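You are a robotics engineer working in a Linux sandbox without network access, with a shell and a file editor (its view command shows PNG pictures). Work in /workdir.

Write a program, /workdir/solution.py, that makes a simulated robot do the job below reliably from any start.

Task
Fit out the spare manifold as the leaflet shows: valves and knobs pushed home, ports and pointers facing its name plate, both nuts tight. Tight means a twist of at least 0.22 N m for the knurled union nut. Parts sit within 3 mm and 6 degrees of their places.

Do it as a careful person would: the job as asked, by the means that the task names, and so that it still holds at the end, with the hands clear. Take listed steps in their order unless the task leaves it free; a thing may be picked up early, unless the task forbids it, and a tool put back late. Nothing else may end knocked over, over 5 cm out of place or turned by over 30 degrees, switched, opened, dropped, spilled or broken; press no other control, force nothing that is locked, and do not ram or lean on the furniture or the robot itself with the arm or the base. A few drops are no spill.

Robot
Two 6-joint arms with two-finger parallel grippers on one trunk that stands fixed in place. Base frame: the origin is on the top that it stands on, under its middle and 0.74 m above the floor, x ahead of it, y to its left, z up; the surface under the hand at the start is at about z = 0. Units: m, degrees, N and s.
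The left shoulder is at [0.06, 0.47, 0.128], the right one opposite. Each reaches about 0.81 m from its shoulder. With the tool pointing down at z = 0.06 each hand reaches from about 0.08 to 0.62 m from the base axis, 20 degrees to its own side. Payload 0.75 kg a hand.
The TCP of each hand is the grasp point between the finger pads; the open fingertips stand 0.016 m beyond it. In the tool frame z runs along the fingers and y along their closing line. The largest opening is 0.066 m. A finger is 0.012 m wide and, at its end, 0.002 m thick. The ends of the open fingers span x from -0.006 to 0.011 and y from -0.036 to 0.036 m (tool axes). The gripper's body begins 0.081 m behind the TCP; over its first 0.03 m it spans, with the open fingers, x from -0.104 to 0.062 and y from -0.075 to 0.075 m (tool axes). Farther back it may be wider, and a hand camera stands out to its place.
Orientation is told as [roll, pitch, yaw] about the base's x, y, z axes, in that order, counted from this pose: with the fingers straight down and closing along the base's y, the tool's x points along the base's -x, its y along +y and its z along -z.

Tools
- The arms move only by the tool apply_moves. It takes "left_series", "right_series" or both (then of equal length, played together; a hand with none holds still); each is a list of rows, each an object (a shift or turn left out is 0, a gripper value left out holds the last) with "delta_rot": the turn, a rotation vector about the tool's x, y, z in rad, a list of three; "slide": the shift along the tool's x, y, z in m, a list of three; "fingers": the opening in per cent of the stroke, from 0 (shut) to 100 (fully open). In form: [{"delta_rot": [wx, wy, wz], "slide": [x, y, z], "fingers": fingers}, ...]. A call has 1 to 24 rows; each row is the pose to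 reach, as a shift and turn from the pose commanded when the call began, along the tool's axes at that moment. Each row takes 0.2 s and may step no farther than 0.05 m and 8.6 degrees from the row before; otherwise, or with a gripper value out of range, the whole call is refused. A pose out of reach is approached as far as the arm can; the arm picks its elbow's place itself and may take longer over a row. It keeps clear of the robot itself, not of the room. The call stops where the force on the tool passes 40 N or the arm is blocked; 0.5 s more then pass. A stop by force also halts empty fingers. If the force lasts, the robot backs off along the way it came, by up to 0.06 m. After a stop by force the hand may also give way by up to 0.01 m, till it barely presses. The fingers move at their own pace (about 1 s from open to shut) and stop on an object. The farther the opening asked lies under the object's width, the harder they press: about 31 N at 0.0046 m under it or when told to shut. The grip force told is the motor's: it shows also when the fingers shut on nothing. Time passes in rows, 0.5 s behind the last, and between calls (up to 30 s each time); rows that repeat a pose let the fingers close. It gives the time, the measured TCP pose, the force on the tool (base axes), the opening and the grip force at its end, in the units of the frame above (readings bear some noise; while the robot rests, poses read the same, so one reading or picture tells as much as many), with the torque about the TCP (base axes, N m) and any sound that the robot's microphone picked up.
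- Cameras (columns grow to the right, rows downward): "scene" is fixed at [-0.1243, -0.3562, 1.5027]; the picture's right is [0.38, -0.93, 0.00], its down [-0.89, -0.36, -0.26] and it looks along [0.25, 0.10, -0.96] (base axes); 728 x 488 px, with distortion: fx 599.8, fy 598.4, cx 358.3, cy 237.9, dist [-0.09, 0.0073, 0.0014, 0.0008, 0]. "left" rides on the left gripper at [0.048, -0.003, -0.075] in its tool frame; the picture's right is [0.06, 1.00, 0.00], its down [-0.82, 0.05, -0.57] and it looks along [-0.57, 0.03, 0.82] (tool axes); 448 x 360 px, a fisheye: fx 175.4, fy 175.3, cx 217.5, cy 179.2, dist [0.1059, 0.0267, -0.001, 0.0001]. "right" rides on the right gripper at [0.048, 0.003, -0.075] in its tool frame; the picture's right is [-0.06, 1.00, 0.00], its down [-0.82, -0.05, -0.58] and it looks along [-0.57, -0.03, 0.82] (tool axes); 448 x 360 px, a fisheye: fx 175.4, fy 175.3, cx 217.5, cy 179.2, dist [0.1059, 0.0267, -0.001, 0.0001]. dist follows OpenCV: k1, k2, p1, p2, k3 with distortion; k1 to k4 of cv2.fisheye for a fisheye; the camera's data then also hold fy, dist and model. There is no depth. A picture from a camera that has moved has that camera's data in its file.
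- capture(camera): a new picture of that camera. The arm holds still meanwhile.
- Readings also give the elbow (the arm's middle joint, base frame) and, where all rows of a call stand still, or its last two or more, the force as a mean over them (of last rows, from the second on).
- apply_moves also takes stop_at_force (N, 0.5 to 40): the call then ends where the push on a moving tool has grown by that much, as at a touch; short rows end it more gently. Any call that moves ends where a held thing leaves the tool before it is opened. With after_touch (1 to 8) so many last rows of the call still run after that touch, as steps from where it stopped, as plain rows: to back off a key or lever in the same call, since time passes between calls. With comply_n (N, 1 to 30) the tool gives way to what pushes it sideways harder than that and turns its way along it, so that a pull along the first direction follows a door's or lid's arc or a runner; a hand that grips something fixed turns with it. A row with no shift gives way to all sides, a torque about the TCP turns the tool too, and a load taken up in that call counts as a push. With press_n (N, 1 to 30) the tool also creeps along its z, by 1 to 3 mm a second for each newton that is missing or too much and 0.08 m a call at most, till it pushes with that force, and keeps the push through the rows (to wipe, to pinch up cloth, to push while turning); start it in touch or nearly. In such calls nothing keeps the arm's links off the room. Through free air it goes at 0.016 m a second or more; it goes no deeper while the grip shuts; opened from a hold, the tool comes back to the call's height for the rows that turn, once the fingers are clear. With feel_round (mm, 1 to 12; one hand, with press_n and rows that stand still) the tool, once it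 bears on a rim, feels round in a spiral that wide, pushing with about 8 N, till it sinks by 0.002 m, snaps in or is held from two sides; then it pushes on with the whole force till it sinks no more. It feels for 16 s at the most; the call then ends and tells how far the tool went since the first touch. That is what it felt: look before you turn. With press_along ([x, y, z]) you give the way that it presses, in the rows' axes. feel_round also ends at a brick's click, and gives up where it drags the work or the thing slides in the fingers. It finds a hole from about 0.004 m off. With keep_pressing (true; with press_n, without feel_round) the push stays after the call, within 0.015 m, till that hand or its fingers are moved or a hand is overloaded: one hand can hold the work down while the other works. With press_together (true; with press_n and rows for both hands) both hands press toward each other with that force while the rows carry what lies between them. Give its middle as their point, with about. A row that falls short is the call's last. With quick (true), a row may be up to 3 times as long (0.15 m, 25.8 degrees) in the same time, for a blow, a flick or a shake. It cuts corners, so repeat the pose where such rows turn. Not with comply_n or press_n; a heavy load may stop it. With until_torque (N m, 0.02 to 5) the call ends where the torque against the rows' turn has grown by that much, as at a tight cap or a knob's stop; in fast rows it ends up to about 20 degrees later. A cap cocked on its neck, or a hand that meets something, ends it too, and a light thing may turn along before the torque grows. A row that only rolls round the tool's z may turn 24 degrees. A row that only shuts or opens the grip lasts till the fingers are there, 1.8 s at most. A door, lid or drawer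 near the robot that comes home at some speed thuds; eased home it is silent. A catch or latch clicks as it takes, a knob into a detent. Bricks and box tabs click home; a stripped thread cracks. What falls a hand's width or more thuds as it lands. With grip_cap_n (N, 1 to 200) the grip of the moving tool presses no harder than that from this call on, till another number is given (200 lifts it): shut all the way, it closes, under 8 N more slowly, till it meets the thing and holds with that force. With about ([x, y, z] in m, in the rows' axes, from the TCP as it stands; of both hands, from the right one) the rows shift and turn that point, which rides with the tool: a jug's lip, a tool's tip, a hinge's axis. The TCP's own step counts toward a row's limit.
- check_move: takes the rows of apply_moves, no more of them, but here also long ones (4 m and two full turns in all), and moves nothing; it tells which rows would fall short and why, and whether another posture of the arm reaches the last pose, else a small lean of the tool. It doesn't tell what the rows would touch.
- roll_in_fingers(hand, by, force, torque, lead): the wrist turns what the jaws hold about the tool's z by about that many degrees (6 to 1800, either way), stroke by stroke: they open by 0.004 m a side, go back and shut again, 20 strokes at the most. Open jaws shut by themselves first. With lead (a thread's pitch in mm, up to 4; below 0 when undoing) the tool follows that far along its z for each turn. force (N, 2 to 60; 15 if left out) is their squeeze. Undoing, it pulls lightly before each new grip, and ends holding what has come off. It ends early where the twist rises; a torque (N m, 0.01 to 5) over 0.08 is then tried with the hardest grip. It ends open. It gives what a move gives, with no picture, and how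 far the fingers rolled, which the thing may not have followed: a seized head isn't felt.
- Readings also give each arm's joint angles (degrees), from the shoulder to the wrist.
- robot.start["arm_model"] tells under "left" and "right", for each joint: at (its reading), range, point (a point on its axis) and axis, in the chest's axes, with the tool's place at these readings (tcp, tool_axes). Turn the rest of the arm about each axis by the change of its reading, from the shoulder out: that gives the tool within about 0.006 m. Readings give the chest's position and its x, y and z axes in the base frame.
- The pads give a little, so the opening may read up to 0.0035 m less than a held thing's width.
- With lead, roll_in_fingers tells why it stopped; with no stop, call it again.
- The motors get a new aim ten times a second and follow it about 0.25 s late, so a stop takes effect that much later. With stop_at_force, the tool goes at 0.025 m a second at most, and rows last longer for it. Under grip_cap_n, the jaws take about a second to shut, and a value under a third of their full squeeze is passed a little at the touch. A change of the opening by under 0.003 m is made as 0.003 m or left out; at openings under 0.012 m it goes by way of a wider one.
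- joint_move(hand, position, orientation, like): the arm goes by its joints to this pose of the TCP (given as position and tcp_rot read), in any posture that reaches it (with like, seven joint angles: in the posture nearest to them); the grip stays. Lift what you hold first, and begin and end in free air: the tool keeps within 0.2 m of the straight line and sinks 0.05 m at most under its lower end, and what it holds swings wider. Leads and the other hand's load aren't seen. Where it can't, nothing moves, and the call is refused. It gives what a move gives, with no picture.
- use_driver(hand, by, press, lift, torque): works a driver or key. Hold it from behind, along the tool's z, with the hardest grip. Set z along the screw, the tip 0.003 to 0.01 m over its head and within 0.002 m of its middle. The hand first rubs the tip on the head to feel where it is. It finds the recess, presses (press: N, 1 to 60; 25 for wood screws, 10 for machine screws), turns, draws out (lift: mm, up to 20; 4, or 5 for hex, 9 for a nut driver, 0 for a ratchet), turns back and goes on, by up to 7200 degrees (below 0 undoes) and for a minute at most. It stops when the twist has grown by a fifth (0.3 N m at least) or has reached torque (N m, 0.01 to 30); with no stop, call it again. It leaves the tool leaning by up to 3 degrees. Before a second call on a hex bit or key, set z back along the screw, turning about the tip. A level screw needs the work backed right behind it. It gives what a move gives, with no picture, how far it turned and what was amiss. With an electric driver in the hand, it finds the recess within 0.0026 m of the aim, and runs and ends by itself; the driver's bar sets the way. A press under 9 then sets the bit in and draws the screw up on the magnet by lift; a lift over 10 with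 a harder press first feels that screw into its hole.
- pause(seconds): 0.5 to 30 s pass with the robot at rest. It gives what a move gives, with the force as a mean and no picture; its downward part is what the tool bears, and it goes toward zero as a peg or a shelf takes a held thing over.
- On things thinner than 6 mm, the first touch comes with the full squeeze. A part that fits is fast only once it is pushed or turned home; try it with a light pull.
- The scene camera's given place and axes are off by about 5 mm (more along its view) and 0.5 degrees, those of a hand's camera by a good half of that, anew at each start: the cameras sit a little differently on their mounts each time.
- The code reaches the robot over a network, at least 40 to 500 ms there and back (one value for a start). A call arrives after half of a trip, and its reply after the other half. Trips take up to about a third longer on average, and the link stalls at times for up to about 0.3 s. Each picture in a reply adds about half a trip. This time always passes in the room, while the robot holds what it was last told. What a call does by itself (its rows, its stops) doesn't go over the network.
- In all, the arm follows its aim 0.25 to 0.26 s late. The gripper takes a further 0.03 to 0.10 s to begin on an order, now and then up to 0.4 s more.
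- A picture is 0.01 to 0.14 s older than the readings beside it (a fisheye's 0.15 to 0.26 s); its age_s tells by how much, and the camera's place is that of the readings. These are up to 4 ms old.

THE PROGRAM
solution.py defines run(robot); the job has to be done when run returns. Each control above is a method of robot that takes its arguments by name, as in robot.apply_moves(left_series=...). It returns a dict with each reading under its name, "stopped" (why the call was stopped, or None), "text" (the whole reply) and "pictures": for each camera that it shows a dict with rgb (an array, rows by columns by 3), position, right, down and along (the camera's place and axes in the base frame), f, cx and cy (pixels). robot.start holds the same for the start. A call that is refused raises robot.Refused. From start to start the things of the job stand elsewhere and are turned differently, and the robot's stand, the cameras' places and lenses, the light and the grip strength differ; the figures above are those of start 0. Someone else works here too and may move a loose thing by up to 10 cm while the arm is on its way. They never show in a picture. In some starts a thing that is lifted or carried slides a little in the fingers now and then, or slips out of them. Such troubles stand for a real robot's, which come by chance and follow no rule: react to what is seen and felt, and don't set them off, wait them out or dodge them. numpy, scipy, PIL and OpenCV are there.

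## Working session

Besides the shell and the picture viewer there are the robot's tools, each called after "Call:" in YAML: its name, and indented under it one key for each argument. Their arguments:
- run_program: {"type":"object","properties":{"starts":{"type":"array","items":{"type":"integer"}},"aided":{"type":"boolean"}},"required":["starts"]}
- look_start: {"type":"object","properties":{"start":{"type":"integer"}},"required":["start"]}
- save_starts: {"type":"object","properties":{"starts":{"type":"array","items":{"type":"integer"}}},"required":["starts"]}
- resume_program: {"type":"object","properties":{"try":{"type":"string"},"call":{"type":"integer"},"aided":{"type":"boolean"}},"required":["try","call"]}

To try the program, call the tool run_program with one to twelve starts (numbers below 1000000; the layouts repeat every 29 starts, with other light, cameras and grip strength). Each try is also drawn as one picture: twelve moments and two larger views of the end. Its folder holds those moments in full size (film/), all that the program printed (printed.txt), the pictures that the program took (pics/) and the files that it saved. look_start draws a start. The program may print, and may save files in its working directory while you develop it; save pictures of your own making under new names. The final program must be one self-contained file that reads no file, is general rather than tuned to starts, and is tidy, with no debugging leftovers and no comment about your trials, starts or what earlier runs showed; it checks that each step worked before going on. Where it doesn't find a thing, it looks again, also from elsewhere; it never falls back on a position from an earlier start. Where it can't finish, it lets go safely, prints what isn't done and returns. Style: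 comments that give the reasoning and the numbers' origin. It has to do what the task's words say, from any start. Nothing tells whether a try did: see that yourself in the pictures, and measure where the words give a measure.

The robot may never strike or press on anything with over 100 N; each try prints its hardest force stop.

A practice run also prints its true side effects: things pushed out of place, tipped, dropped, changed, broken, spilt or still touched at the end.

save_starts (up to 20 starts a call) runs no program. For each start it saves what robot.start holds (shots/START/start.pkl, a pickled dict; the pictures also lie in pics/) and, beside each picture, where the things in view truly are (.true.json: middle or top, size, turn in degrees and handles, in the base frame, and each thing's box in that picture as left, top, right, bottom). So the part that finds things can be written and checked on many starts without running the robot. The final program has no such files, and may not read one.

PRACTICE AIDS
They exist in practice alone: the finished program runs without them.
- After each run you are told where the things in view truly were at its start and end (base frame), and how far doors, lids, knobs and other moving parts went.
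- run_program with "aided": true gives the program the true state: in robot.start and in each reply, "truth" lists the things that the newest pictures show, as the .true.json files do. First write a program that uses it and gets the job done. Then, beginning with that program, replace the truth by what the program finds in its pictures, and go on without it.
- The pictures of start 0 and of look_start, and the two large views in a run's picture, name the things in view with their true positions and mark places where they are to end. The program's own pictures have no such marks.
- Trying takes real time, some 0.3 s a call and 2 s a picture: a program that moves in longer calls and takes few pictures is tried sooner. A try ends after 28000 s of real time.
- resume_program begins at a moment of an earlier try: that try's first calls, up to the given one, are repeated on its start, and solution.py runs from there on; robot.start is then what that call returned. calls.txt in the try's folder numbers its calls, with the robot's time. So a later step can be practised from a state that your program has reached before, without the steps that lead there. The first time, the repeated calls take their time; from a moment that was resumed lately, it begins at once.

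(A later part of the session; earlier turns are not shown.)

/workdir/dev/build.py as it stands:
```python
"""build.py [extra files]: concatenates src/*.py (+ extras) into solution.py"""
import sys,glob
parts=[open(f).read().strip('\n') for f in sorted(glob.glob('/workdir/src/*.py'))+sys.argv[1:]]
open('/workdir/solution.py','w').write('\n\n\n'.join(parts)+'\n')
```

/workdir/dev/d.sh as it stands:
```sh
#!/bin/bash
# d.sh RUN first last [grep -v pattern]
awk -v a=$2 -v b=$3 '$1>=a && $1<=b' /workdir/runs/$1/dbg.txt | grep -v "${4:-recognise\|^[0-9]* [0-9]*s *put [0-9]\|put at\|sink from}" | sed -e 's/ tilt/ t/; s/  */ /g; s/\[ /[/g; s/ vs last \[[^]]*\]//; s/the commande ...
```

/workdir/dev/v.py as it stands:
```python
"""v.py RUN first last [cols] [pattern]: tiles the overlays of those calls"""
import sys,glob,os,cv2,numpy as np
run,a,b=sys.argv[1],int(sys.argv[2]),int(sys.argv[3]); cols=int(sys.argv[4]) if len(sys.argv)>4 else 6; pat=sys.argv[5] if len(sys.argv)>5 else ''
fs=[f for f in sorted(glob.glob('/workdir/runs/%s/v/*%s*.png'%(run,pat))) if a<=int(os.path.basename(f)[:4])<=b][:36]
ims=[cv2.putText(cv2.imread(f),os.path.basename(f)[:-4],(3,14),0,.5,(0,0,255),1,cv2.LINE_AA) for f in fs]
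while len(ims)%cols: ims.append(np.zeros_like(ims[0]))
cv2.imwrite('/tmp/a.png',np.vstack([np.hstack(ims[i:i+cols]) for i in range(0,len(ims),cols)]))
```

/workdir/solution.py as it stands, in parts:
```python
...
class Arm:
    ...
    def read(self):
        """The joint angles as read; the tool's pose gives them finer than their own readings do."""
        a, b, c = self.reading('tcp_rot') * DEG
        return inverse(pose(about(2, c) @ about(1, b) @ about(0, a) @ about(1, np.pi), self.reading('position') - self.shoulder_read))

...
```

```bash
cd /workdir; W=230 sh dev/d.sh 040_start345 72 105 'zzz' | head -40; echo; W=230 sh dev/d.sh 040_start345 535 556 'zzz'; echo; W=230 sh dev/d.sh 040_start346 670 690 'zzz'; echo; W=230 sh dev/d.sh 040_start347 610 630 'zzz';  W=230 sh dev/d.sh 040_start347 728 748 'zzz'
```

```text
73 held w24.4 vs plan [-0.1 0.2 -2.3 0.5 -0.4 0.3] ring[-0.6 161.1 110.4] t0 hd-30 s1.32(e0.63) err[0.4 0.1 0.4] tt1 ty120 
75 sink from [-0.8 -0.4 5.7] q [-56.1 10.9 98.9 -0.2 71. -56.6]
76 sunk [-0.4 0.5 1. ] F [-0.2 -1. 10.9] w24.4
81 examine left centring ring z92.0 xy [0.3 -0.1] ring[0.3 162. 92. ] t1 hd180 s1.57(e0.77) err[0.3 -0. -0. ] tt0 ty123 2
81 == bring right centring ring
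83 recognise ring[107.4 393.8 6.3] t1 hd0 s1.70(e0.86) err[-1.6 0.8 0.3] tt0 ty46
83 take left ring[107.6 393.8 6.1] t1 hd0 s1.21(e0.77) err[-1.4 0.8 0.1] tt0 ty46 band [0. 0. 0.] lean 30 cost 1.6 toolz [-0.5 0.1 -0.9]
85 last look ring[108.6 393.9 5.1] t1 hd-0 s1.86(e0.88) err[-0.4 0.9 -0.9] tt0 ty46
87 closed in [0.3 0.4 1.2 -0.1 0. 0. ] q [-16. 29.6 95.2 -0.3 84.4 -0.8]
90 held w24.4 vs plan [-1.1 0.2 1.3 0.4 0.7 0.2] ring[109.3 394.8 53.7] t0 hd0 s1.85(e0.87) err[-0.7 0.8 -2.3] tt0 ty46 
90 put 24
90 PRINT right centring ring: the ring sits in the fingers so that it cannot be set down there
90 == put aside
91 held w24.4 vs plan [-1.1 0.2 1.3 0.4 0.7 0.2] ring[109.3 394.8 53.7] t0 hd0 s1.85(e0.87) err[-0.7 0.8 -2.3] tt0 ty46 
91 STAGE
94 held w24.4 vs plan [-1.1 0.2 1.3 0.4 0.7 0.2] ring[-161. 69.1 18.2] t0 hd-48 s1.66(e0.82) err[-1. 0.1 1.2] tt1 ty-2 
96 sink from [0.8 0.7 2. ] q [-78.8 43.3 68.8 -7.1 96.3 -14.9]
97 sunk [-0.1 1. 1.1] F [-0.4 5.9 5.9] w24.4
99 == bring right centring ring
101 recognise ring[-161.1 69. 6.7] t1 hd-48 s1.66(e0.83) err[-1.1 -1. 0.7] tt0 ty-2
103 recognise ring[-161.4 69.6 7.7] t1 hd-48 s1.61(e0.82) err[-1.4 -0.4 1.7] tt0 ty-2
103 take right ring[-161.1 70.1 6.1] t1 hd-48 s1.21(e0.77) err[-1.1 0.1 0.1] tt0 ty-2 band [0. 0. 0.] lean 0 cost 0.3 toolz [-0. -0. -1.]

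536 held w28.3 vs plan [0.2 0.1 0.1 0.6 0.2 0.3] valve[-9.1 -80.8 133. ] t0 hd120 s1.20(e0.67) axerr[-0.4 -1. -0. ] tt0 dh-1 
537 sink from [-0.1 0.1 19.3] q [85.4 22.5 131.9 -108.7 81.4 155.8]
539 sunk [0. -0.1 12.2] F [-4.5 -14.3 17.4] w28.3
542 held w28.3 vs plan [0.2 0.1 0.1 0.6 0.2 0.3] valve[-8.6 -79.9 139.5] t1 hd120 s0.92(e0.54) axerr[-0.8 -0. -0.5] tt2 dh-1 
546 held w28.3 vs plan [0.3 0.1 -1.3 7.7 3.3 -0.2] valve[-8.6 -78.7 131.9] t3 hd113 s1.29(e0.73) axerr[-1. -1. -0.1] tt2 dh-8 
548 sink from [-0.7 -0.5 19.2] q [83.3 22.6 136.6 -118.7 82.8 161.9]
550 sunk [0. -0.9 12.5] F [-7.2 -10.9 16.6] w28.4
551 PRINT valve 4: the valve sits in the fingers so that it cannot be set down there
551 == put aside
552 held w28.3 vs plan [0.3 0.1 -1.3 7.7 3.3 -0.2] valve[-8.8 -81.3 138.9] t1 hd120 s1.00(e0.58) axerr[-2.2 -0.9 -1.1] tt2 dh-9 
552 STAGE
556 held w28.3 vs plan [-0.2 0.1 -1.2 2.2 6.5 -0. ] valve[-196.6 -114.6 28.8] t93 hd123 s1.43(e0.79) err[0.4 0.4 -1.2] tt92 ty-45 

671 examine knob 2 z143.7 xy [-0.7 0.4] knob[-6.1 32.4 142.1] t1 hd-180 s1.80(e0.64) axerr[0.9 0.3 -0.9] tt2 dh-1 2
671 == fasten knob 2 turned 0.2 True
671 == bring knob 3
673 recognise knob[188.3 7. 12.2] t88 hd96 s1.82(e0.69) err[0.3 -0. -0.8] tt90 ty95
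673 take right knob[188.2 7.5 13.3] t88 hd96 s1.11(e0.46) err[0.2 0.5 0.3] tt90 ty95 band [0. 0. 7.] lean 90 cost 1.9 toolz [-0. 0.3 -0.9]
677 last look knob[188.4 6.6 12. ] t89 hd95 s1.98(e0.71) err[0.4 -0.4 -1. ] tt90 ty95
681 closed in [0.1 1.5 0.8 -0.2 0.3 0.1] q [41.7 51.9 48.5 16. 67.2 -147.4]
684 held w27.3 vs plan [0.1 0.1 -2.2 -5.4 -1.2 -0.2] knob[189.6 3.3 60.5] t90 hd95 s2.00(e0.69) err[-0.4 -0.7 -0.5] tt90 ty96 
684 put 24
684 PRINT knob 3: the knob sits in the fingers so that it cannot be set down there
684 == put aside
685 held w27.3 vs plan [0.1 0.1 -2.2 -5.4 -1.2 -0.2] knob[189.5 3.2 60.6] t90 hd95 s1.99(e0.68) err[-0.5 -0.8 -0.4] tt90 ty96 
685 STAGE
690 held w27.3 vs plan [0.1 0.1 -2.2 -5.4 -1.2 -0.2] knob[-153.2 -241.6 25.2] t90 hd-121 s1.81(e0.62) err[0.8 -0.6 -0.8] tt89 ty-120 

611 recognise knob[185. 50.9 11.9] t90 hd6 s1.85(e0.69) err[1. 0.9 -0.1] tt90 ty7
611 take right knob[185. 51. 12.1] t90 hd6 s1.30(e0.54) err[1. 1. 0.1] tt90 ty7 band [0. 0. 7.] lean 75 cost 1.0 toolz [0.3 0.3 -0.9]
615 last look knob[184.3 50.5 10.6] t90 hd6 s1.65(e0.64) err[0.3 0.5 -1.4] tt90 ty7
621 anchor moved [0.4 -0.3 0.2] in 0.8 s
622 PRINT knob 2: the fingers met something
622 == bring knob 2
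624 recognise knob[195.4 -134.3 11.4] t90 hd52 s1.86(e0.68) err[-0.6 -0.3 -0.6] tt90 ty53
624 take right knob[195.2 -134.1 12. ] t90 hd52 s1.38(e0.58) err[-0.8 -0.1 -0. ] tt90 ty53 band [0. 0. 7.] lean 75 cost 0.9 toolz [-0. 0.4 -0.9]
626 last look knob[194.7 -134.6 11.2] t90 hd53 s1.58(e0.59) err[-1.3 -0.6 -0.8] tt90 ty53
629 closed in [0.4 -0.3 0.2 0. 0.1 0.1] q [27.6 32.1 86.5 26.7 54.1 47.9]
728 recognise knob[131. 197.8 18.9] t179 hd46 s1.92(e0.71) err[0. -0.2 -1.1] tt180 ty-45
728 take left knob[130.9 198.2 19.6] t179 hd46 s1.68(e0.66) err[-0.1 0.2 -0.4] tt180 ty-45 band [0. 0. 7.] lean 150 cost 0.7 toolz [-0. 0.5 -0.9]
730 last look knob[130.9 197.9 18.9] t178 hd46 s1.62(e0.71) err[-0.1 -0.1 -1.1] tt180 ty-45
735 closed in [0. 1. -3.1 0.4 -0.2 -0. ] q [-49.9 43.2 68.8 18.4 90.5 35.5]
738 held w27.6 vs plan [-0.1 0.1 4. -0.8 1.5 0.7] knob[131. 196.3 65. ] t179 hd45 s1.76(e0.71) err[0. -0.7 -2. ] tt180 ty-44 
738 STAGE
742 held w27.4 vs plan [0.3 0.2 5.3 -4.3 4.5 7. ] knob[179.9 -13. 18.5] t93 hd9 s1.72(e0.60) err[-0.1 -1. -0.5] tt91 ty4 
742 PRINT knob 4: the knob sits in the fingers so that it cannot be set down there
742 == put aside
743 held w27.4 vs plan [0.3 0.2 5.3 -4.3 4.5 7. ] knob[179.9 -13. 18.5] t93 hd9 s1.71(e0.60) err[-0.1 -2. -0.5] tt91 ty4 
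743 STAGE
746 held w27.4 vs plan [0.3 0.2 5.3 -4.3 4.5 7. ] knob[72.7 1.6 40.2] t155 hd98 s1.07(e0.43) err[0.7 -0.4 -1.8] tt152 ty14 
747 sink from [-0.7 -0.7 4.5] q [-59.4 54.8 37.5 -0.3 88.1 -33.4]
748 sunk [-0.6 -0.6 -0.2] F [12.4 -21.3 0.4] w27.4
```

```bash
cd /workdir; W=230 sh dev/d.sh 040_start345 515 600 'zzz'; python dev/v.py 040_start345 533 552 3
```

```text
515 anchor moved [-0.1 0.2 0.7] in 1.1 s
517 examine valve 3 z65.9 xy [-0.3 0.4] valve[-19.1 -31.7 104.9] t0 hd180 s1.34(e0.71) axerr[-0.1 0.3 -0.1] tt0 dh-0 2
517 == fasten valve 3 turned -0.2 True
517 == bring valve 4
519 recognise valve[290.9 -304.5 17.9] t93 hd60 s1.42(e0.78) err[2.9 1.5 0.9] tt95 ty1
519 take right valve[291.2 -304.1 17. ] t93 hd60 s1.18(e0.69) err[3.2 1.9 0. ] tt95 ty1 band [0. 0. 14.] lean 90 cost 1.3 toolz [-0.2 -0.2 -0.9]
521 last look valve[290.2 -305.7 19.4] t96 hd60 s1.29(e0.74) err[2.2 0.3 2.4] tt95 ty1
524 closed in [0.3 0.8 -0.5 -0.3 -0.1 0. ] q [19.3 51.2 48.2 -7.8 97.9 48.6]
527 held w23.6 vs plan [0.2 0.1 0.1 0.6 0.2 0.3] valve[290.1 -305.3 68.4] t96 hd60 s1.54(e0.82) err[1.1 0.7 2.4] tt95 ty1 
527 put 17
532 held w26.8 vs plan [0.2 0.1 0.1 0.6 0.2 0.3] valve[-8.2 -80.7 138. ] t0 hd120 s1.08(e0.60) axerr[-0.6 -0.9 1. ] tt0 dh-1 
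536 held w28.3 vs plan [0.2 0.1 0.1 0.6 0.2 0.3] valve[-9.1 -80.8 133. ] t0 hd120 s1.20(e0.67) axerr[-0.4 -1. -0. ] tt0 dh-1 
537 sink from [-0.1 0.1 19.3] q [85.4 22.5 131.9 -108.7 81.4 155.8]
539 sunk [0. -0.1 12.2] F [-4.5 -14.3 17.4] w28.3
542 held w28.3 vs plan [0.2 0.1 0.1 0.6 0.2 0.3] valve[-8.6 -79.9 139.5] t1 hd120 s0.92(e0.54) axerr[-0.8 -0. -0.5] tt2 dh-1 
546 held w28.3 vs plan [0.3 0.1 -1.3 7.7 3.3 -0.2] valve[-8.6 -78.7 131.9] t3 hd113 s1.29(e0.73) axerr[-1. -1. -0.1] tt2 dh-8 
548 sink from [-0.7 -0.5 19.2] q [83.3 22.6 136.6 -118.7 82.8 161.9]
550 sunk [0. -0.9 12.5] F [-7.2 -10.9 16.6] w28.4
551 PRINT valve 4: the valve sits in the fingers so that it cannot be set down there
551 == put aside
552 held w28.3 vs plan [0.3 0.1 -1.3 7.7 3.3 -0.2] valve[-8.8 -81.3 138.9] t1 hd120 s1.00(e0.58) axerr[-2.2 -0.9 -1.1] tt2 dh-9 
552 STAGE
556 held w28.3 vs plan [-0.2 0.1 -1.2 2.2 6.5 -0. ] valve[-196.6 -114.6 28.8] t93 hd123 s1.43(e0.79) err[0.4 0.4 -1.2] tt92 ty-45 
558 sink from [0.7 0.3 4.7] q [94.4 9.4 120.6 -14. 59.1 68.3]
559 sunk [0.4 -1.2 0.5] F [0.6 3.6 9.9] w28.3
561 == bring valve 4
563 recognise valve[-197.9 -112.6 13.3] t91 hd124 s1.49(e0.82) err[0.1 0.4 -1.7] tt90 ty124
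565 recognise valve[-198.3 -112.9 13.4] t90 hd125 s1.42(e0.80) err[-0.3 0.1 -1.6] tt90 ty124
565 take right valve[-198.4 -112.2 15.1] t90 hd125 s1.18(e0.69) err[-0.4 0.8 0.1] tt90 ty124 band [0. 0. 7.] lean 45 cost 1.2 toolz [-0.6 -0.4 -0.7]
569 last look valve[-197.7 -113.5 12.7] t89 hd124 s1.15(e0.67) err[0.3 -0.5 -2.3] tt90 ty124
572 closed in [-0.3 -0.3 0.6 -0. -0.1 0. ] q [72.2 26.7 105.9 24.3 86.2 -151.4]
575 held w24.2 vs plan [0.1 0.2 -0.7 -0.1 -0.2 0. ] valve[-197.2 -112.5 62. ] t90 hd125 s1.44(e0.76) err[-0.2 -0.5 -2. ] tt90 ty120 
575 put 17
580 held w27.7 vs plan [0.1 0.2 -0.7 -0.1 -0.2 0. ] valve[-4.3 -115. 139.8] t0 hd-105 s0.49(e0.45) axerr[-0.3 -0. -0.2] tt1 dh-0 
582 held w29.1 vs plan [0.1 0.2 -0.7 -0.1 -0.2 0. ] valve[-4.5 -115. 131.7] t0 hd-105 s0.56(e0.55) axerr[-0.5 0. -0.3] tt0 dh-0 
583 sink from [0.9 -0.6 17.8] q [40.5 31.5 79.6 35.8 97. 50.8]
586 sunk [0.1 0.1 0.9] F [2. 1.3 6.4] w29.1
592 examine valve 4 z74.2 xy [-0.5 -0.1] valve[-5.1 -114.2 113.3] t0 hd-105 s1.36(e0.72) axerr[-0.2 -0.2 0.3] tt0 dh0 2
592 == fasten valve 4 turned 75.3 False
594 above right q [57.8 11.8 77.9 -0.1 90. -17.2]
596 closed in [0.3 -0.5 -0.5 0. 0. -0.2] q [57.7 12.8 87.1 -0.1 80.2 -17.6]
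```

View /tmp/a.png

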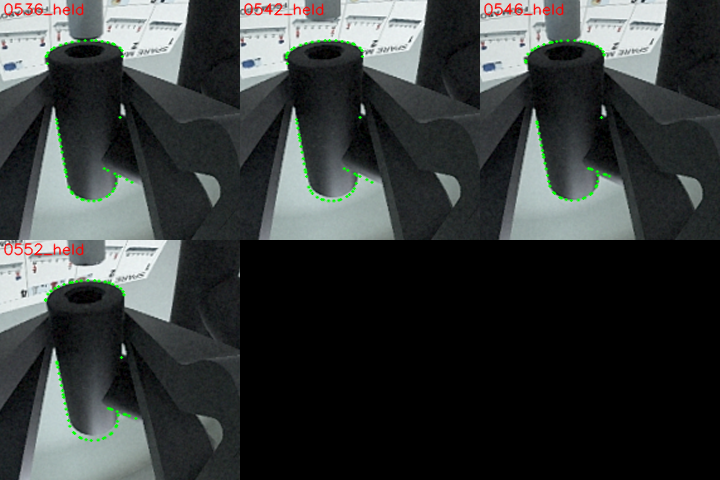

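```bash
cd /workdir; python dev/build.py; python -m pyflakes solution.py 2>&1 | head; grep -n -i "open(\|pickle\|truth\|debug\|trial\|start [0-9]\|print(" solution.py; sed -n 1,60p solution.py; sed -n 248,332p src/e_arm.py; awk 'length>150' solution.py | wc -l
```

```text
python3.13: No module named pyflakes
2308:        print(f'{name}: {trouble}')
2346:    print(f'Not done: {", ".join(left)}' if left else 'The manifold is fitted out.')
"""Fit out the spare manifold as its leaflet shows: centring rings on both ports, the hose nipple on the left one and the
blanking plug on the right, a union nut screwed tight over each; then four Y valves on the spigots and a knob in each valve,
all pushed home with their ports and pointers towards the name plate.

The arms' readings are off by degrees, while the parts fit to a millimetre. So everything is measured in the hand cameras'
pictures, by fitting the edges of simple shapes to them; the manifold itself serves to calibrate the arms. A part is seen
before it is taken, in the fingers, and again on its seat, and each next step follows from what was last seen.
"""

import functools
import itertools

import cv2
import numpy as np

cv2.setNumThreads(1)

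MM = 1e-3
DEG = np.pi / 180
EX, EY, EZ = np.eye(3)


# ---------------------------------------------------------------------------------------------
# Geometry. A pose is a 4 x 4 matrix; a step is a shift and a rotation vector, six numbers.
# ---------------------------------------------------------------------------------------------

def norm(v):
    return np.linalg.norm(v, axis=-1)


def unit(v):
    return v / np.maximum(norm(v), 1e-12)[..., None]


def rot(vector):
    """The rotation matrix of a rotation vector."""
    return cv2.Rodrigues(np.asarray(vector, float))[0]


def sine_vector(R):
    """The axis of a rotation times the sine of its angle."""
    return (R[..., [2, 0, 1], [1, 2, 0]] - R[..., [1, 2, 0], [2, 0, 1]]) / 2


def rotvec(R):
    """The rotation vector of a rotation matrix."""
    angle = np.arctan2(norm(sine_vector(R)), (np.trace(R) - 1) / 2)
    return unit(sine_vector(R)) * angle if angle < 3 else cv2.Rodrigues(np.array(R))[0].ravel()


def about(axis, angles):
    """Rotations about x, y or z (0, 1, 2) for an array of angles."""
    R = np.zeros(np.shape(angles) + (3, 3))
    i, j = (axis + 1) % 3, (axis + 2) % 3
    R[..., axis, axis] = 1
    R[..., i, i] = R[..., j, j] = np.cos(angles)
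    R[..., j, i], R[..., i, j] = np.sin(angles), -np.sin(angles)
    return R


            trust = J / np.hypot(1, misfits[0] / 2)
            self.errors = self.errors - expected * np.linalg.solve(trust @ J.T + np.eye(15), trust @ misfits[0] + self.errors / expected)
        self.place_camera(view)

    # ----- moving

    def send(self, aims, width=None, **options):
        """Command these poses, one a row; gives why the robot stopped, or None."""
        for first in range(0, len(aims), 21):    # so that a call turns the tool by less than half a turn
            steps = [step_between(self.aim, aim) for aim in aims[first:first + 21]]
            rows = [{'slide': step[:3].tolist(), 'delta_rot': step[3:].tolist()} for step in steps]
            if width is not None:
                rows[0]['fingers'] = float(np.clip(100 * width / FULL_OPENING, 0, 100))
            reply = self.link.call('apply_moves', **{f'{self.name}_series': rows}, **options)
            self.aim = nudged(self.aim, steps[-1])
            self.adrift |= bool(reply['stopped']) or 'press_n' in options or 'out of reach' in reply['text']
            if reply['stopped']:
                return reply['stopped']
        return None

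    def follow(self, joints, width=None, rest=0, **options):
        """Go through these joint angles, each command leading its joint by just its slack; rest adds rows that stand still."""
        if self.adrift:
            self.anchor()
        lead, commands = np.zeros(6), [inverse(self.aim)]
        goals = np.array(joints) - self.errors[:6]
        for goal, step in zip(goals, np.diff([self.read, *goals], axis=0)):
            lead = np.clip(lead + step / (0.1 * DEG), -1, 1)
            sag, slack = friction(goal + self.errors[:6])
            command = goal - sag + lead * slack
            jump = step_between(forward(commands[-1]), forward(command))
            rows = max(norm(jump[:3]) / 0.045, norm(jump[3:]) / (8 * DEG))
            commands.extend(np.linspace(commands[-1], command, int(rows) + 2)[1:])
        return self.send(forward(np.array(commands[1:] + commands[-1:] * rest)), width, **options)

    def line(self, goal, pace=0.02, turn=6 * DEG, **options):
        """Take the tool straight to the goal, by at most that shift and turn a row."""
        start = self.tool
        step = step_between(start, goal)
        rows = int(max(norm(step[:3]) / pace, norm(step[3:]) / turn)) + 1
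        poses = np.array([nudged(start, step * (i + 1) / rows) for i in range(rows)])
        return self.follow(self.solve(poses), **options)

    def miss(self, goal):
        return norm(self.tool[:3, 3] - goal[:3, 3])

    def settle(self, goal, within, tries, **options):
        """Go to the goal, and again till the tool is that near. Each call ends some 0.9 mm off
        along each axis by chance, so only a small share of a miss is taken for a lasting error."""
        aim = goal
        for _ in range(tries):
            if self.line(aim, **options) or self.miss(goal) < within:
                break
            aim = shift(*0.3 * np.clip((goal - self.tool)[:3, 3], -3 * MM, 3 * MM)) @ aim

    def swing_to(self, q, **options):
        """Turn all joints evenly to the angles q, at 0.2 m/s at most."""
        return self.follow(between(self.q, q, 0.04, 7.5 * DEG)[1:], **options)

    def grip(self, width, **options):
        return self.send([self.aim], width, **options)

    def jump_to(self, T, **options):
        """Command this pose outright, counted from the shoulder as read; unlike rows, that leaves the command known."""
        R = T[:3, :3] @ about(1, np.pi)
        angles = np.arctan2([R[2, 1], -R[2, 0], R[1, 0]], [R[2, 2], norm(R[:2, 0]), R[0, 0]])
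        self.link.call('joint_move', hand=self.name, position=(T[:3, 3] + self.shoulder_read).tolist(),
                       orientation=(angles / DEG).tolist(), **options)
        self.aim, self.adrift = T, False

    def anchor(self):
        """Make the command known again by commanding the present pose; failing that, a stop has left it at the reading."""
        try:
            self.jump_to(forward(self.read - friction(self.q)[0]), like=self.reading('joint angles').tolist())
        except self.link.robot.Refused:
            self.aim, self.adrift = forward(self.read), False


def between(a, b, pace, angle):
    """Joint angles from a to b, so close that the tool shifts and turns by no more than that between them."""
    poses = forward(np.linspace(a, b, 9))
    steps = inv(poses[:-1]) @ poses[1:]
    turned = np.arccos(np.clip((np.trace(steps[:, :3, :3], axis1=1, axis2=2) - 1) / 2, -1, 1))
    return np.linspace(a, b, int(8 * max(norm(steps[:, :3, 3]).max() / pace, turned.max() / angle)) + 2)
0
```

```bash
cd /workdir; cp solution.py old/final_v2.py; rm -rf old/src_v2; cp -r src old/src_v2; md5sum solution.py; wc -l solution.py; grep -n "open(\|pickle\|truth\|dbg\|imwrite\|print(" solution.py; python -c "import ast;ast.parse(open('solution.py').read())"; df -h . | tail -1
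```

```text
2ec104f32fa84089c22d6c7d34a6c98f  solution.py
2346 solution.py
2308:        print(f'{name}: {trouble}')
2346:    print(f'Not done: {", ".join(left)}' if left else 'The manifold is fitted out.')
/dev/vda        252G   23G   59G  28% /
```

Call:
run_program:
  starts: [400,401,402,403,404,405,406]

```text
start 400: the program ran to its end; ended at 1572 s after 971 calls; force stops 0; side effects: none; picture: runs/041_start400/film.png
truly, at the start (base frame, m): centring ring middle [0.091, 0.165, 0.006], turned -157.0 degrees; hose nipple middle [0.609, 0.183, 0.02], turned -131.0 degrees; centring ring middle [0.123, 0.068, 0.006], turned 53.0 degrees; blanking plug middle [0.478, 0.083, 0.02], turned -28.0 degrees; manifold y valve middle [0.412, -0.253, 0.015], turned -92.0 degrees; cream stem knob middle [0.202, 0.153, 0.02], turned -146.0 degrees; manifold y valve middle [0.255, -0.492, 0.02], turned -13.0 degrees; cream stem knob middle [0.505, 0.226, 0.012], turned -156.0 degrees; manifold y valve middle [0.425, -0.13, 0.015], turned -27.0 degrees; cream stem knob middle [0.415, -0.022, 0.012], turned -177.0 degrees; manifold y valve middle [0.31, -0.354, 0.02], turned 148.0 degrees; cream stem knob middle [0.367, 0.093, 0.012], turned -36.0 degrees; knurled union nut middle [0.147, 0.347, 0.013], turned -174.0 degrees; knurled union nut middle [0.416, 0.051, 0.013], turned 9.0 degrees; fittings board middle [0.333, 0.226, 0.015], turned -90.0 degrees; new cartridge middle [0.275, 0.35, 0.028], turned -90.0 degrees
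truly, at the end (base frame, m): hose nipple middle [0.28, 0.092, 0.114], turned -111.0 degrees; blanking plug middle [0.279, -0.232, 0.114], turned -134.0 degrees; manifold y valve middle [0.261, 0.026, 0.105], turned -90.0 degrees; cream stem knob middle [0.274, -0.102, 0.143], turned -90.0 degrees; manifold y valve middle [0.261, -0.102, 0.105], turned -90.0 degrees; cream stem knob middle [0.274, 0.025, 0.143], turned -87.0 degrees; manifold y valve middle [0.261, -0.166, 0.105], turned -90.0 degrees; cream stem knob middle [0.274, -0.039, 0.143], turned -90.0 degrees; manifold y valve middle [0.261, -0.038, 0.105], turned -91.0 degrees; cream stem knob middle [0.274, -0.166, 0.143], turned -91.0 degrees; knurled union nut middle [0.28, 0.092, 0.092], turned 172.0 degrees; knurled union nut middle [0.28, -0.232, 0.092], turned -19.0 degrees; black thumb nut middle [0.285, 0.456, 0.124], turned -90.0 degrees; black thumb nut middle [0.285, 0.544, 0.124], turned -90.0 degrees; red clamp bar middle [0.285, 0.5, 0.109], turned -90.0 degrees; clear trap hood middle [0.285, 0.5, 0.068], turned -90.0 degrees
valve 1: a valve was not where it had been seen
The manifold is fitted out.

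start 401: the program ran to its end; ended at 1610 s after 853 calls; force stops 0; side effects: none; picture: runs/041_start401/film.png
truly, at the start (base frame, m): centring ring middle [0.422, 0.161, 0.006], turned 158.0 degrees; hose nipple middle [0.199, 0.113, 0.02], turned -75.0 degrees; centring ring middle [0.146, 0.227, 0.006], turned 42.0 degrees; blanking plug middle [0.552, 0.262, 0.02], turned 178.0 degrees; manifold y valve middle [0.396, -0.237, 0.019], turned 92.0 degrees; cream stem knob middle [0.361, 0.009, 0.012], turned -15.0 degrees; manifold y valve middle [0.455, -0.333, 0.018], turned -14.0 degrees; cream stem knob middle [0.364, 0.104, 0.012], turned 147.0 degrees; manifold y valve middle [0.355, -0.46, 0.015], turned 90.0 degrees; cream stem knob middle [0.484, 0.323, 0.012], turned 69.0 degrees; manifold y valve middle [0.4, -0.075, 0.015], turned -178.0 degrees; cream stem knob middle [0.439, 0.016, 0.012], turned -92.0 degrees; knurled union nut middle [0.082, 0.17, 0.013], turned -109.0 degrees; knurled union nut middle [0.231, 0.189, 0.016], turned 172.0 degrees; fittings board middle [0.335, 0.27, 0.015], turned -90.0 degrees; black thumb nut middle [0.285, 0.506, 0.124], turned -90.0 degrees
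truly, at the end (base frame, m): hose nipple middle [0.279, 0.143, 0.114], turned 14.0 degrees; blanking plug middle [0.28, -0.182, 0.114], turned 59.0 degrees; manifold y valve middle [0.261, -0.116, 0.105], turned -91.0 degrees; cream stem knob middle [0.274, -0.116, 0.143], turned -91.0 degrees; manifold y valve middle [0.261, 0.076, 0.105], turned -89.0 degrees; cream stem knob middle [0.274, 0.012, 0.143], turned -86.0 degrees; manifold y valve middle [0.261, -0.052, 0.105], turned -90.0 degrees; cream stem knob middle [0.274, 0.076, 0.143], turned -89.0 degrees; manifold y valve middle [0.261, 0.012, 0.105], turned -90.0 degrees; cream stem knob middle [0.274, -0.052, 0.143], turned -90.0 degrees; knurled union nut middle [0.28, -0.182, 0.092], turned 13.0 degrees; knurled union nut middle [0.28, 0.142, 0.092], turned -125.0 degrees; black thumb nut middle [0.285, 0.506, 0.124], turned -90.0 degrees; red clamp bar middle [0.285, 0.55, 0.109], turned -90.0 degrees; black thumb nut middle [0.285, 0.594, 0.124], turned -90.0 degrees; clear trap hood middle [0.285, 0.55, 0.068], turned -90.0 degrees
right centring ring: the ring sits in the fingers so that it cannot be set down there
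The manifold is fitted out.

start 402: the program ran to its end; ended at 1307 s after 749 calls; force stops 0; side effects: none; picture: runs/041_start402/film.png
truly, at the start (base frame, m): centring ring middle [0.223, -0.022, 0.012], turned -157.0 degrees; hose nipple middle [0.378, -0.26, 0.02], turned -35.0 degrees; centring ring middle [0.382, -0.2, 0.006], turned 18.0 degrees; blanking plug middle [0.161, -0.316, 0.02], turned -90.0 degrees; manifold y valve middle [0.081, -0.665, 0.015], turned 128.0 degrees; cream stem knob middle [0.3, -0.097, 0.012], turned 12.0 degrees; manifold y valve middle [0.426, -0.57, 0.018], turned 115.0 degrees; cream stem knob middle [0.189, -0.23, 0.012], turned -15.0 degrees; manifold y valve middle [0.43, -0.443, 0.015], turned -92.0 degrees; cream stem knob middle [0.411, 0.112, 0.012], turned -25.0 degrees; manifold y valve middle [0.498, -0.752, 0.019], turned -84.0 degrees; cream stem knob middle [0.437, -0.171, 0.013], turned 123.0 degrees; knurled union nut middle [0.143, 0.051, 0.013], turned -24.0 degrees; knurled union nut middle [0.061, -0.103, 0.013], turned 86.0 degrees; black thumb nut middle [0.285, 0.294, 0.124], turned -90.0 degrees; red clamp bar middle [0.285, 0.25, 0.109], turned -90.0 degrees
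truly, at the end (base frame, m): hose nipple middle [0.28, -0.158, 0.114], turned -36.0 degrees; blanking plug middle [0.28, -0.481, 0.114], turned -106.0 degrees; manifold y valve middle [0.261, -0.352, 0.105], turned -90.0 degrees; cream stem knob middle [0.274, -0.416, 0.143], turned -91.0 degrees; manifold y valve middle [0.261, -0.224, 0.105], turned -90.0 degrees; cream stem knob middle [0.274, -0.288, 0.143], turned -90.0 degrees; manifold y valve middle [0.261, -0.416, 0.105], turned -91.0 degrees; cream stem knob middle [0.275, -0.224, 0.143], turned -90.0 degrees; manifold y valve middle [0.261, -0.288, 0.105], turned -89.0 degrees; cream stem knob middle [0.274, -0.352, 0.143], turned -90.0 degrees; knurled union nut middle [0.28, -0.158, 0.092], turned 23.0 degrees; knurled union nut middle [0.28, -0.482, 0.092], turned -2.0 degrees; black thumb nut middle [0.285, 0.294, 0.124], turned -90.0 degrees; red clamp bar middle [0.285, 0.25, 0.109], turned -90.0 degrees; clear trap hood middle [0.285, 0.25, 0.068], turned -90.0 degrees; black thumb nut middle [0.285, 0.206, 0.124], turned -90.0 degrees
The manifold is fitted out.

start 403: the program ran to its end; ended at 1538 s after 862 calls; force stops 0; side effects: none; picture: runs/041_start403/film.png
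truly, at the start (base frame, m): centring ring middle [0.297, 0.305, 0.012], turned 149.0 degrees; hose nipple middle [0.52, 0.283, 0.02], turned 88.0 degrees; centring ring middle [0.389, 0.373, 0.006], turned 46.0 degrees; blanking plug middle [0.189, 0.148, 0.02], turned -168.0 degrees; manifold y valve middle [0.568, -0.326, 0.017], turned 1.0 degrees; cream stem knob middle [0.17, 0.097, 0.012], turned 128.0 degrees; manifold y valve middle [0.415, -0.182, 0.015], turned 168.0 degrees; cream stem knob middle [0.411, 0.073, 0.012], turned 111.0 degrees; manifold y valve middle [0.425, -0.047, 0.015], turned -163.0 degrees; cream stem knob middle [0.269, 0.244, 0.018], turned -108.0 degrees; manifold y valve middle [0.509, -0.409, 0.021], turned -148.0 degrees; cream stem knob middle [0.35, 0.063, 0.012], turned -25.0 degrees; knurled union nut middle [0.427, 0.162, 0.013], turned 126.0 degrees; knurled union nut middle [0.331, -0.072, 0.017], turned 162.0 degrees; black thumb nut middle [0.285, 0.506, 0.124], turned -90.0 degrees; new cartridge middle [0.275, 0.4, 0.028], turned -90.0 degrees
truly, at the end (base frame, m): hose nipple middle [0.279, 0.142, 0.114], turned 116.0 degrees; blanking plug middle [0.28, -0.182, 0.114], turned 176.0 degrees; manifold y valve middle [0.261, -0.116, 0.105], turned -90.0 degrees; cream stem knob middle [0.274, -0.052, 0.143], turned -90.0 degrees; manifold y valve middle [0.261, -0.052, 0.105], turned -90.0 degrees; cream stem knob middle [0.273, 0.012, 0.143], turned -89.0 degrees; manifold y valve middle [0.261, 0.012, 0.105], turned -90.0 degrees; cream stem knob middle [0.274, 0.076, 0.143], turned -91.0 degrees; manifold y valve middle [0.261, 0.076, 0.105], turned -89.0 degrees; cream stem knob middle [0.274, -0.116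, 0.143], turned -90.0 degrees; knurled union nut middle [0.28, 0.142, 0.092], turned -9.0 degrees; knurled union nut middle [0.28, -0.182, 0.092], turned -59.0 degrees; black thumb nut middle [0.285, 0.506, 0.124], turned -90.0 degrees; red clamp bar middle [0.285, 0.55, 0.109], turned -90.0 degrees; black thumb nut middle [0.285, 0.594, 0.124], turned -90.0 degrees; clear trap hood middle [0.285, 0.55, 0.068], turned -90.0 degrees
right centring ring: the ring sits in the fingers so that it cannot be set down there
right union nut: a nut was not where it had been seen
valve 1: the valve 1 did not go home
knob 2: the knob 2 did not go home
The manifold is fitted out.

start 404: the program ran to its end; ended at 1586 s after 947 calls; force stops 0; side effects: none; picture: runs/041_start404/film.png
truly, at the start (base frame, m): centring ring middle [0.366, 0.044, 0.006], turned -47.0 degrees; hose nipple middle [0.371, -0.029, 0.02], turned -22.0 degrees; centring ring middle [0.174, 0.31, 0.006], turned -62.0 degrees; blanking plug middle [0.24, -0.1, 0.026], turned 51.0 degrees; manifold y valve middle [0.162, -0.106, 0.015], turned -10.0 degrees; cream stem knob middle [0.099, 0.091, 0.012], turned -158.0 degrees; manifold y valve middle [0.251, -0.399, 0.021], turned 116.0 degrees; cream stem knob middle [0.557, 0.281, 0.012], turned 175.0 degrees; manifold y valve middle [0.425, -0.137, 0.015], turned 128.0 degrees; cream stem knob middle [0.113, 0.166, 0.012], turned -70.0 degrees; manifold y valve middle [0.395, -0.433, 0.018], turned -51.0 degrees; cream stem knob middle [0.468, -0.013, 0.013], turned 95.0 degrees; knurled union nut middle [0.382, 0.42, 0.013], turned 93.0 degrees; knurled union nut middle [0.129, -0.016, 0.013], turned -168.0 degrees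; fittings board middle [0.335, 0.27, 0.015], turned -90.0 degrees; new cartridge middle [0.275, 0.4, 0.028], turned -90.0 degrees
truly, at the end (base frame, m): hose nipple middle [0.28, 0.142, 0.114], turned -9.0 degrees; blanking plug middle [0.28, -0.181, 0.114], turned 169.0 degrees; manifold y valve middle [0.261, 0.076, 0.105], turned -90.0 degrees; cream stem knob middle [0.273, 0.013, 0.143], turned -88.0 degrees; manifold y valve middle [0.261, -0.116, 0.105], turned -90.0 degrees; cream stem knob middle [0.274, -0.116, 0.143], turned -90.0 degrees; manifold y valve middle [0.261, 0.013, 0.105], turned -90.0 degrees; cream stem knob middle [0.273, 0.076, 0.143], turned -89.0 degrees; manifold y valve middle [0.261, -0.052, 0.105], turned -91.0 degrees; cream stem knob middle [0.274, -0.053, 0.143], turned -90.0 degrees; knurled union nut middle [0.28, 0.142, 0.092], turned 142.0 degrees; knurled union nut middle [0.28, -0.182, 0.092], turned -152.0 degrees; black thumb nut middle [0.285, 0.506, 0.124], turned -90.0 degrees; red clamp bar middle [0.285, 0.55, 0.109], turned -90.0 degrees; clear trap hood middle [0.285, 0.55, 0.068], turned -90.0 degrees; brown cartridge middle [0.285, 0.55, 0.061], turned -90.0 degrees
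valve 1: a valve was not where it had been seen
The manifold is fitted out.

start 405: the program ran to its end; ended at 1717 s after 914 calls; force stops 0; side effects: none; picture: runs/041_start405/film.png
truly, at the start (base frame, m): centring ring middle [0.237, 0.108, 0.012], turned -122.0 degrees; hose nipple middle [0.103, 0.276, 0.02], turned 151.0 degrees; centring ring middle [0.408, -0.038, 0.006], turned -5.0 degrees; blanking plug middle [0.383, 0.383, 0.02], turned 168.0 degrees; manifold y valve middle [0.163, -0.045, 0.015], turned -49.0 degrees; cream stem knob middle [0.464, 0.03, 0.012], turned 7.0 degrees; manifold y valve middle [0.419, -0.373, 0.021], turned 111.0 degrees; cream stem knob middle [0.411, 0.178, 0.02], turned -45.0 degrees; manifold y valve middle [0.496, -0.427, 0.018], turned -25.0 degrees; cream stem knob middle [0.312, 0.197, 0.015], turned -117.0 degrees; manifold y valve middle [0.126, -0.218, 0.015], turned 176.0 degrees; cream stem knob middle [0.362, 0.028, 0.013], turned 96.0 degrees; knurled union nut middle [0.44, 0.116, 0.013], turned -125.0 degrees; knurled union nut middle [0.293, 0.292, 0.019], turned 171.0 degrees; fittings board middle [0.335, 0.27, 0.015], turned -90.0 degrees; new cartridge middle [0.275, 0.4, 0.028], turned -90.0 degrees
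truly, at the end (base frame, m): hose nipple middle [0.28, 0.142, 0.114], turned -45.0 degrees; blanking plug middle [0.28, -0.182, 0.114], turned -10.0 degrees; manifold y valve middle [0.261, 0.076, 0.105], turned -90.0 degrees; cream stem knob middle [0.274, 0.012, 0.143], turned -90.0 degrees; manifold y valve middle [0.261, -0.053, 0.105], turned -88.0 degrees; cream stem knob middle [0.274, -0.116, 0.143], turned -90.0 degrees; manifold y valve middle [0.261, 0.012, 0.105], turned -91.0 degrees; cream stem knob middle [0.273, 0.076, 0.143], turned -89.0 degrees; manifold y valve middle [0.261, -0.116, 0.105], turned -89.0 degrees; cream stem knob middle [0.274, -0.052, 0.143], turned -91.0 degrees; knurled union nut middle [0.28, -0.182, 0.092], turned 102.0 degrees; knurled union nut middle [0.28, 0.142, 0.092], turned -116.0 degrees; black thumb nut middle [0.285, 0.506, 0.124], turned -90.0 degrees; red clamp bar middle [0.285, 0.55, 0.109], turned -90.0 degrees; black thumb nut middle [0.285, 0.594, 0.124], turned -90.0 degrees; clear trap hood middle [0.285, 0.55, 0.068], turned -90.0 degrees
hose nipple: a nipple was not where it had been seen
valve 1: the valve has tipped between the fingers
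valve 1: the valve sits in the fingers so that it cannot be set down there
valve 1: a valve was not where it had been seen
knob 1: the knob 1 did not go home
knob 2: the knob 2 did not go home
knob 3: the knob 3 did not go home
The manifold is fitted out.

start 406: the program ran to its end; ended at 1870 s after 1036 calls; force stops 0; side effects: none; picture: runs/041_start406/film.png
truly, at the start (base frame, m): centring ring middle [0.174, 0.233, 0.006], turned -80.0 degrees; hose nipple middle [0.201, -0.023, 0.01], turned -122.0 degrees; centring ring middle [0.275, 0.083, 0.007], turned 16.0 degrees; blanking plug middle [0.085, 0.103, 0.02], turned -26.0 degrees; manifold y valve middle [0.069, -0.17, 0.015], turned 123.0 degrees; cream stem knob middle [0.124, 0.162, 0.012], turned -118.0 degrees; manifold y valve middle [0.204, -0.577, 0.015], turned -45.0 degrees; cream stem knob middle [0.389, 0.33, 0.012], turned 123.0 degrees; manifold y valve middle [0.207, -0.201, 0.018], turned 165.0 degrees; cream stem knob middle [0.507, 0.038, 0.012], turned 167.0 degrees; manifold y valve middle [0.362, -0.586, 0.015], turned -92.0 degrees; cream stem knob middle [0.172, -0.099, 0.012], turned 115.0 degrees; knurled union nut middle [0.338, -0.183, 0.016], turned 8.0 degrees; knurled union nut middle [0.44, -0.037, 0.013], turned 34.0 degrees; fittings board middle [0.335, 0.17, 0.015], turned -90.0 degrees; leaflet middle [0.603, -0.224, 0.133], turned -88.0 degrees
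truly, at the end (base frame, m): hose nipple middle [0.28, 0.042, 0.114], turned -22.0 degrees; blanking plug middle [0.28, -0.282, 0.114], turned -148.0 degrees; manifold y valve middle [0.261, -0.024, 0.105], turned -91.0 degrees; cream stem knob middle [0.274, -0.088, 0.143], turned -91.0 degrees; manifold y valve middle [0.261, -0.216, 0.105], turned -90.0 degrees; cream stem knob middle [0.274, -0.025, 0.143], turned -90.0 degrees; manifold y valve middle [0.261, -0.088, 0.105], turned -91.0 degrees; cream stem knob middle [0.274, -0.216, 0.143], turned -92.0 degrees; manifold y valve middle [0.261, -0.152, 0.105], turned -91.0 degrees; cream stem knob middle [0.274, -0.152, 0.143], turned -89.0 degrees; knurled union nut middle [0.28, -0.282, 0.092], turned -79.0 degrees; knurled union nut middle [0.28, 0.042, 0.092], turned 49.0 degrees; black thumb nut middle [0.285, 0.494, 0.124], turned -90.0 degrees; black thumb nut middle [0.285, 0.406, 0.124], turned -90.0 degrees; red clamp bar middle [0.285, 0.45, 0.109], turned -90.0 degrees; clear trap hood middle [0.285, 0.45, 0.068], turned -90.0 degrees
hose nipple: a nipple slipped out of the fingers
knob 2: a knob was not where it had been seen
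knob 2: a knob was not where it had been seen
knob 2: a knob was not where it had been seen
knob 2: a knob was not where it had been seen
knob 2: a knob was not where it had been seen
knob 2: a knob was not where it had been seen
The manifold is fitted out.
```

```bash
cd /workdir; ls runs/041_start406 runs/041_start406/pics | head -20; ls runs/041_start406/pics | wc -l; grep -n "was not where" -n src/*.py; wc -l src/*.py; sed -n 1,200p src/l_run.py
```

```text
runs/041_start406:
calls.txt
film
film.png
pics
printed.txt
solution.py

runs/041_start406/pics:
000_left.json
000_left.png
000_right.json
000_right.png
000_scene.json
000_scene.png
004_scene.json
004_scene.png
008_left.json
008_left.png
010_left.json
588
src/j_hand.py:15:    raise Trouble(f'a {part.kind} was not where it had been seen')
   139 src/a_geom.py
   240 src/b_shape.py
    62 src/c_parts.py
   242 src/d_view.py
   331 src/e_arm.py
   137 src/f_room.py
   289 src/g_find.py
   153 src/h_survey.py
   150 src/i_plan.py
   206 src/j_hand.py
   348 src/k_job.py
    27 src/l_run.py
  2324 total
def wind_up(room):
    """Put down whatever is still held, and take the hands clear."""
    for arm in room.arms:
        if arm.load:
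            put(room, arm, free_places(room, arm.load.kind, room.things()))
    if room.working:
        room.park(room.working)


def take_stock(room):
    views = survey(room)
    find_scenery(room, views)
    search(room, views)


def run(robot):
    room, seats = Room(robot), make_seats()
    if attempt(room, 'Survey', take_stock):
        work(room, seats)
        for _ in range(3):                     # turning a valve back drags its knob, so a mending is checked in its turn
            attempt(room, 'Last check', check_again, seats)
            if all(seat.done for seat in seats):
                break
            work(room, seats)
    any(attempt(room, 'Winding up', wind_up) for _ in range(3))
    left = [seat.name for seat in seats if not seat.done]
    print(f'Not done: {", ".join(left)}' if left else 'The manifold is fitted out.')
```

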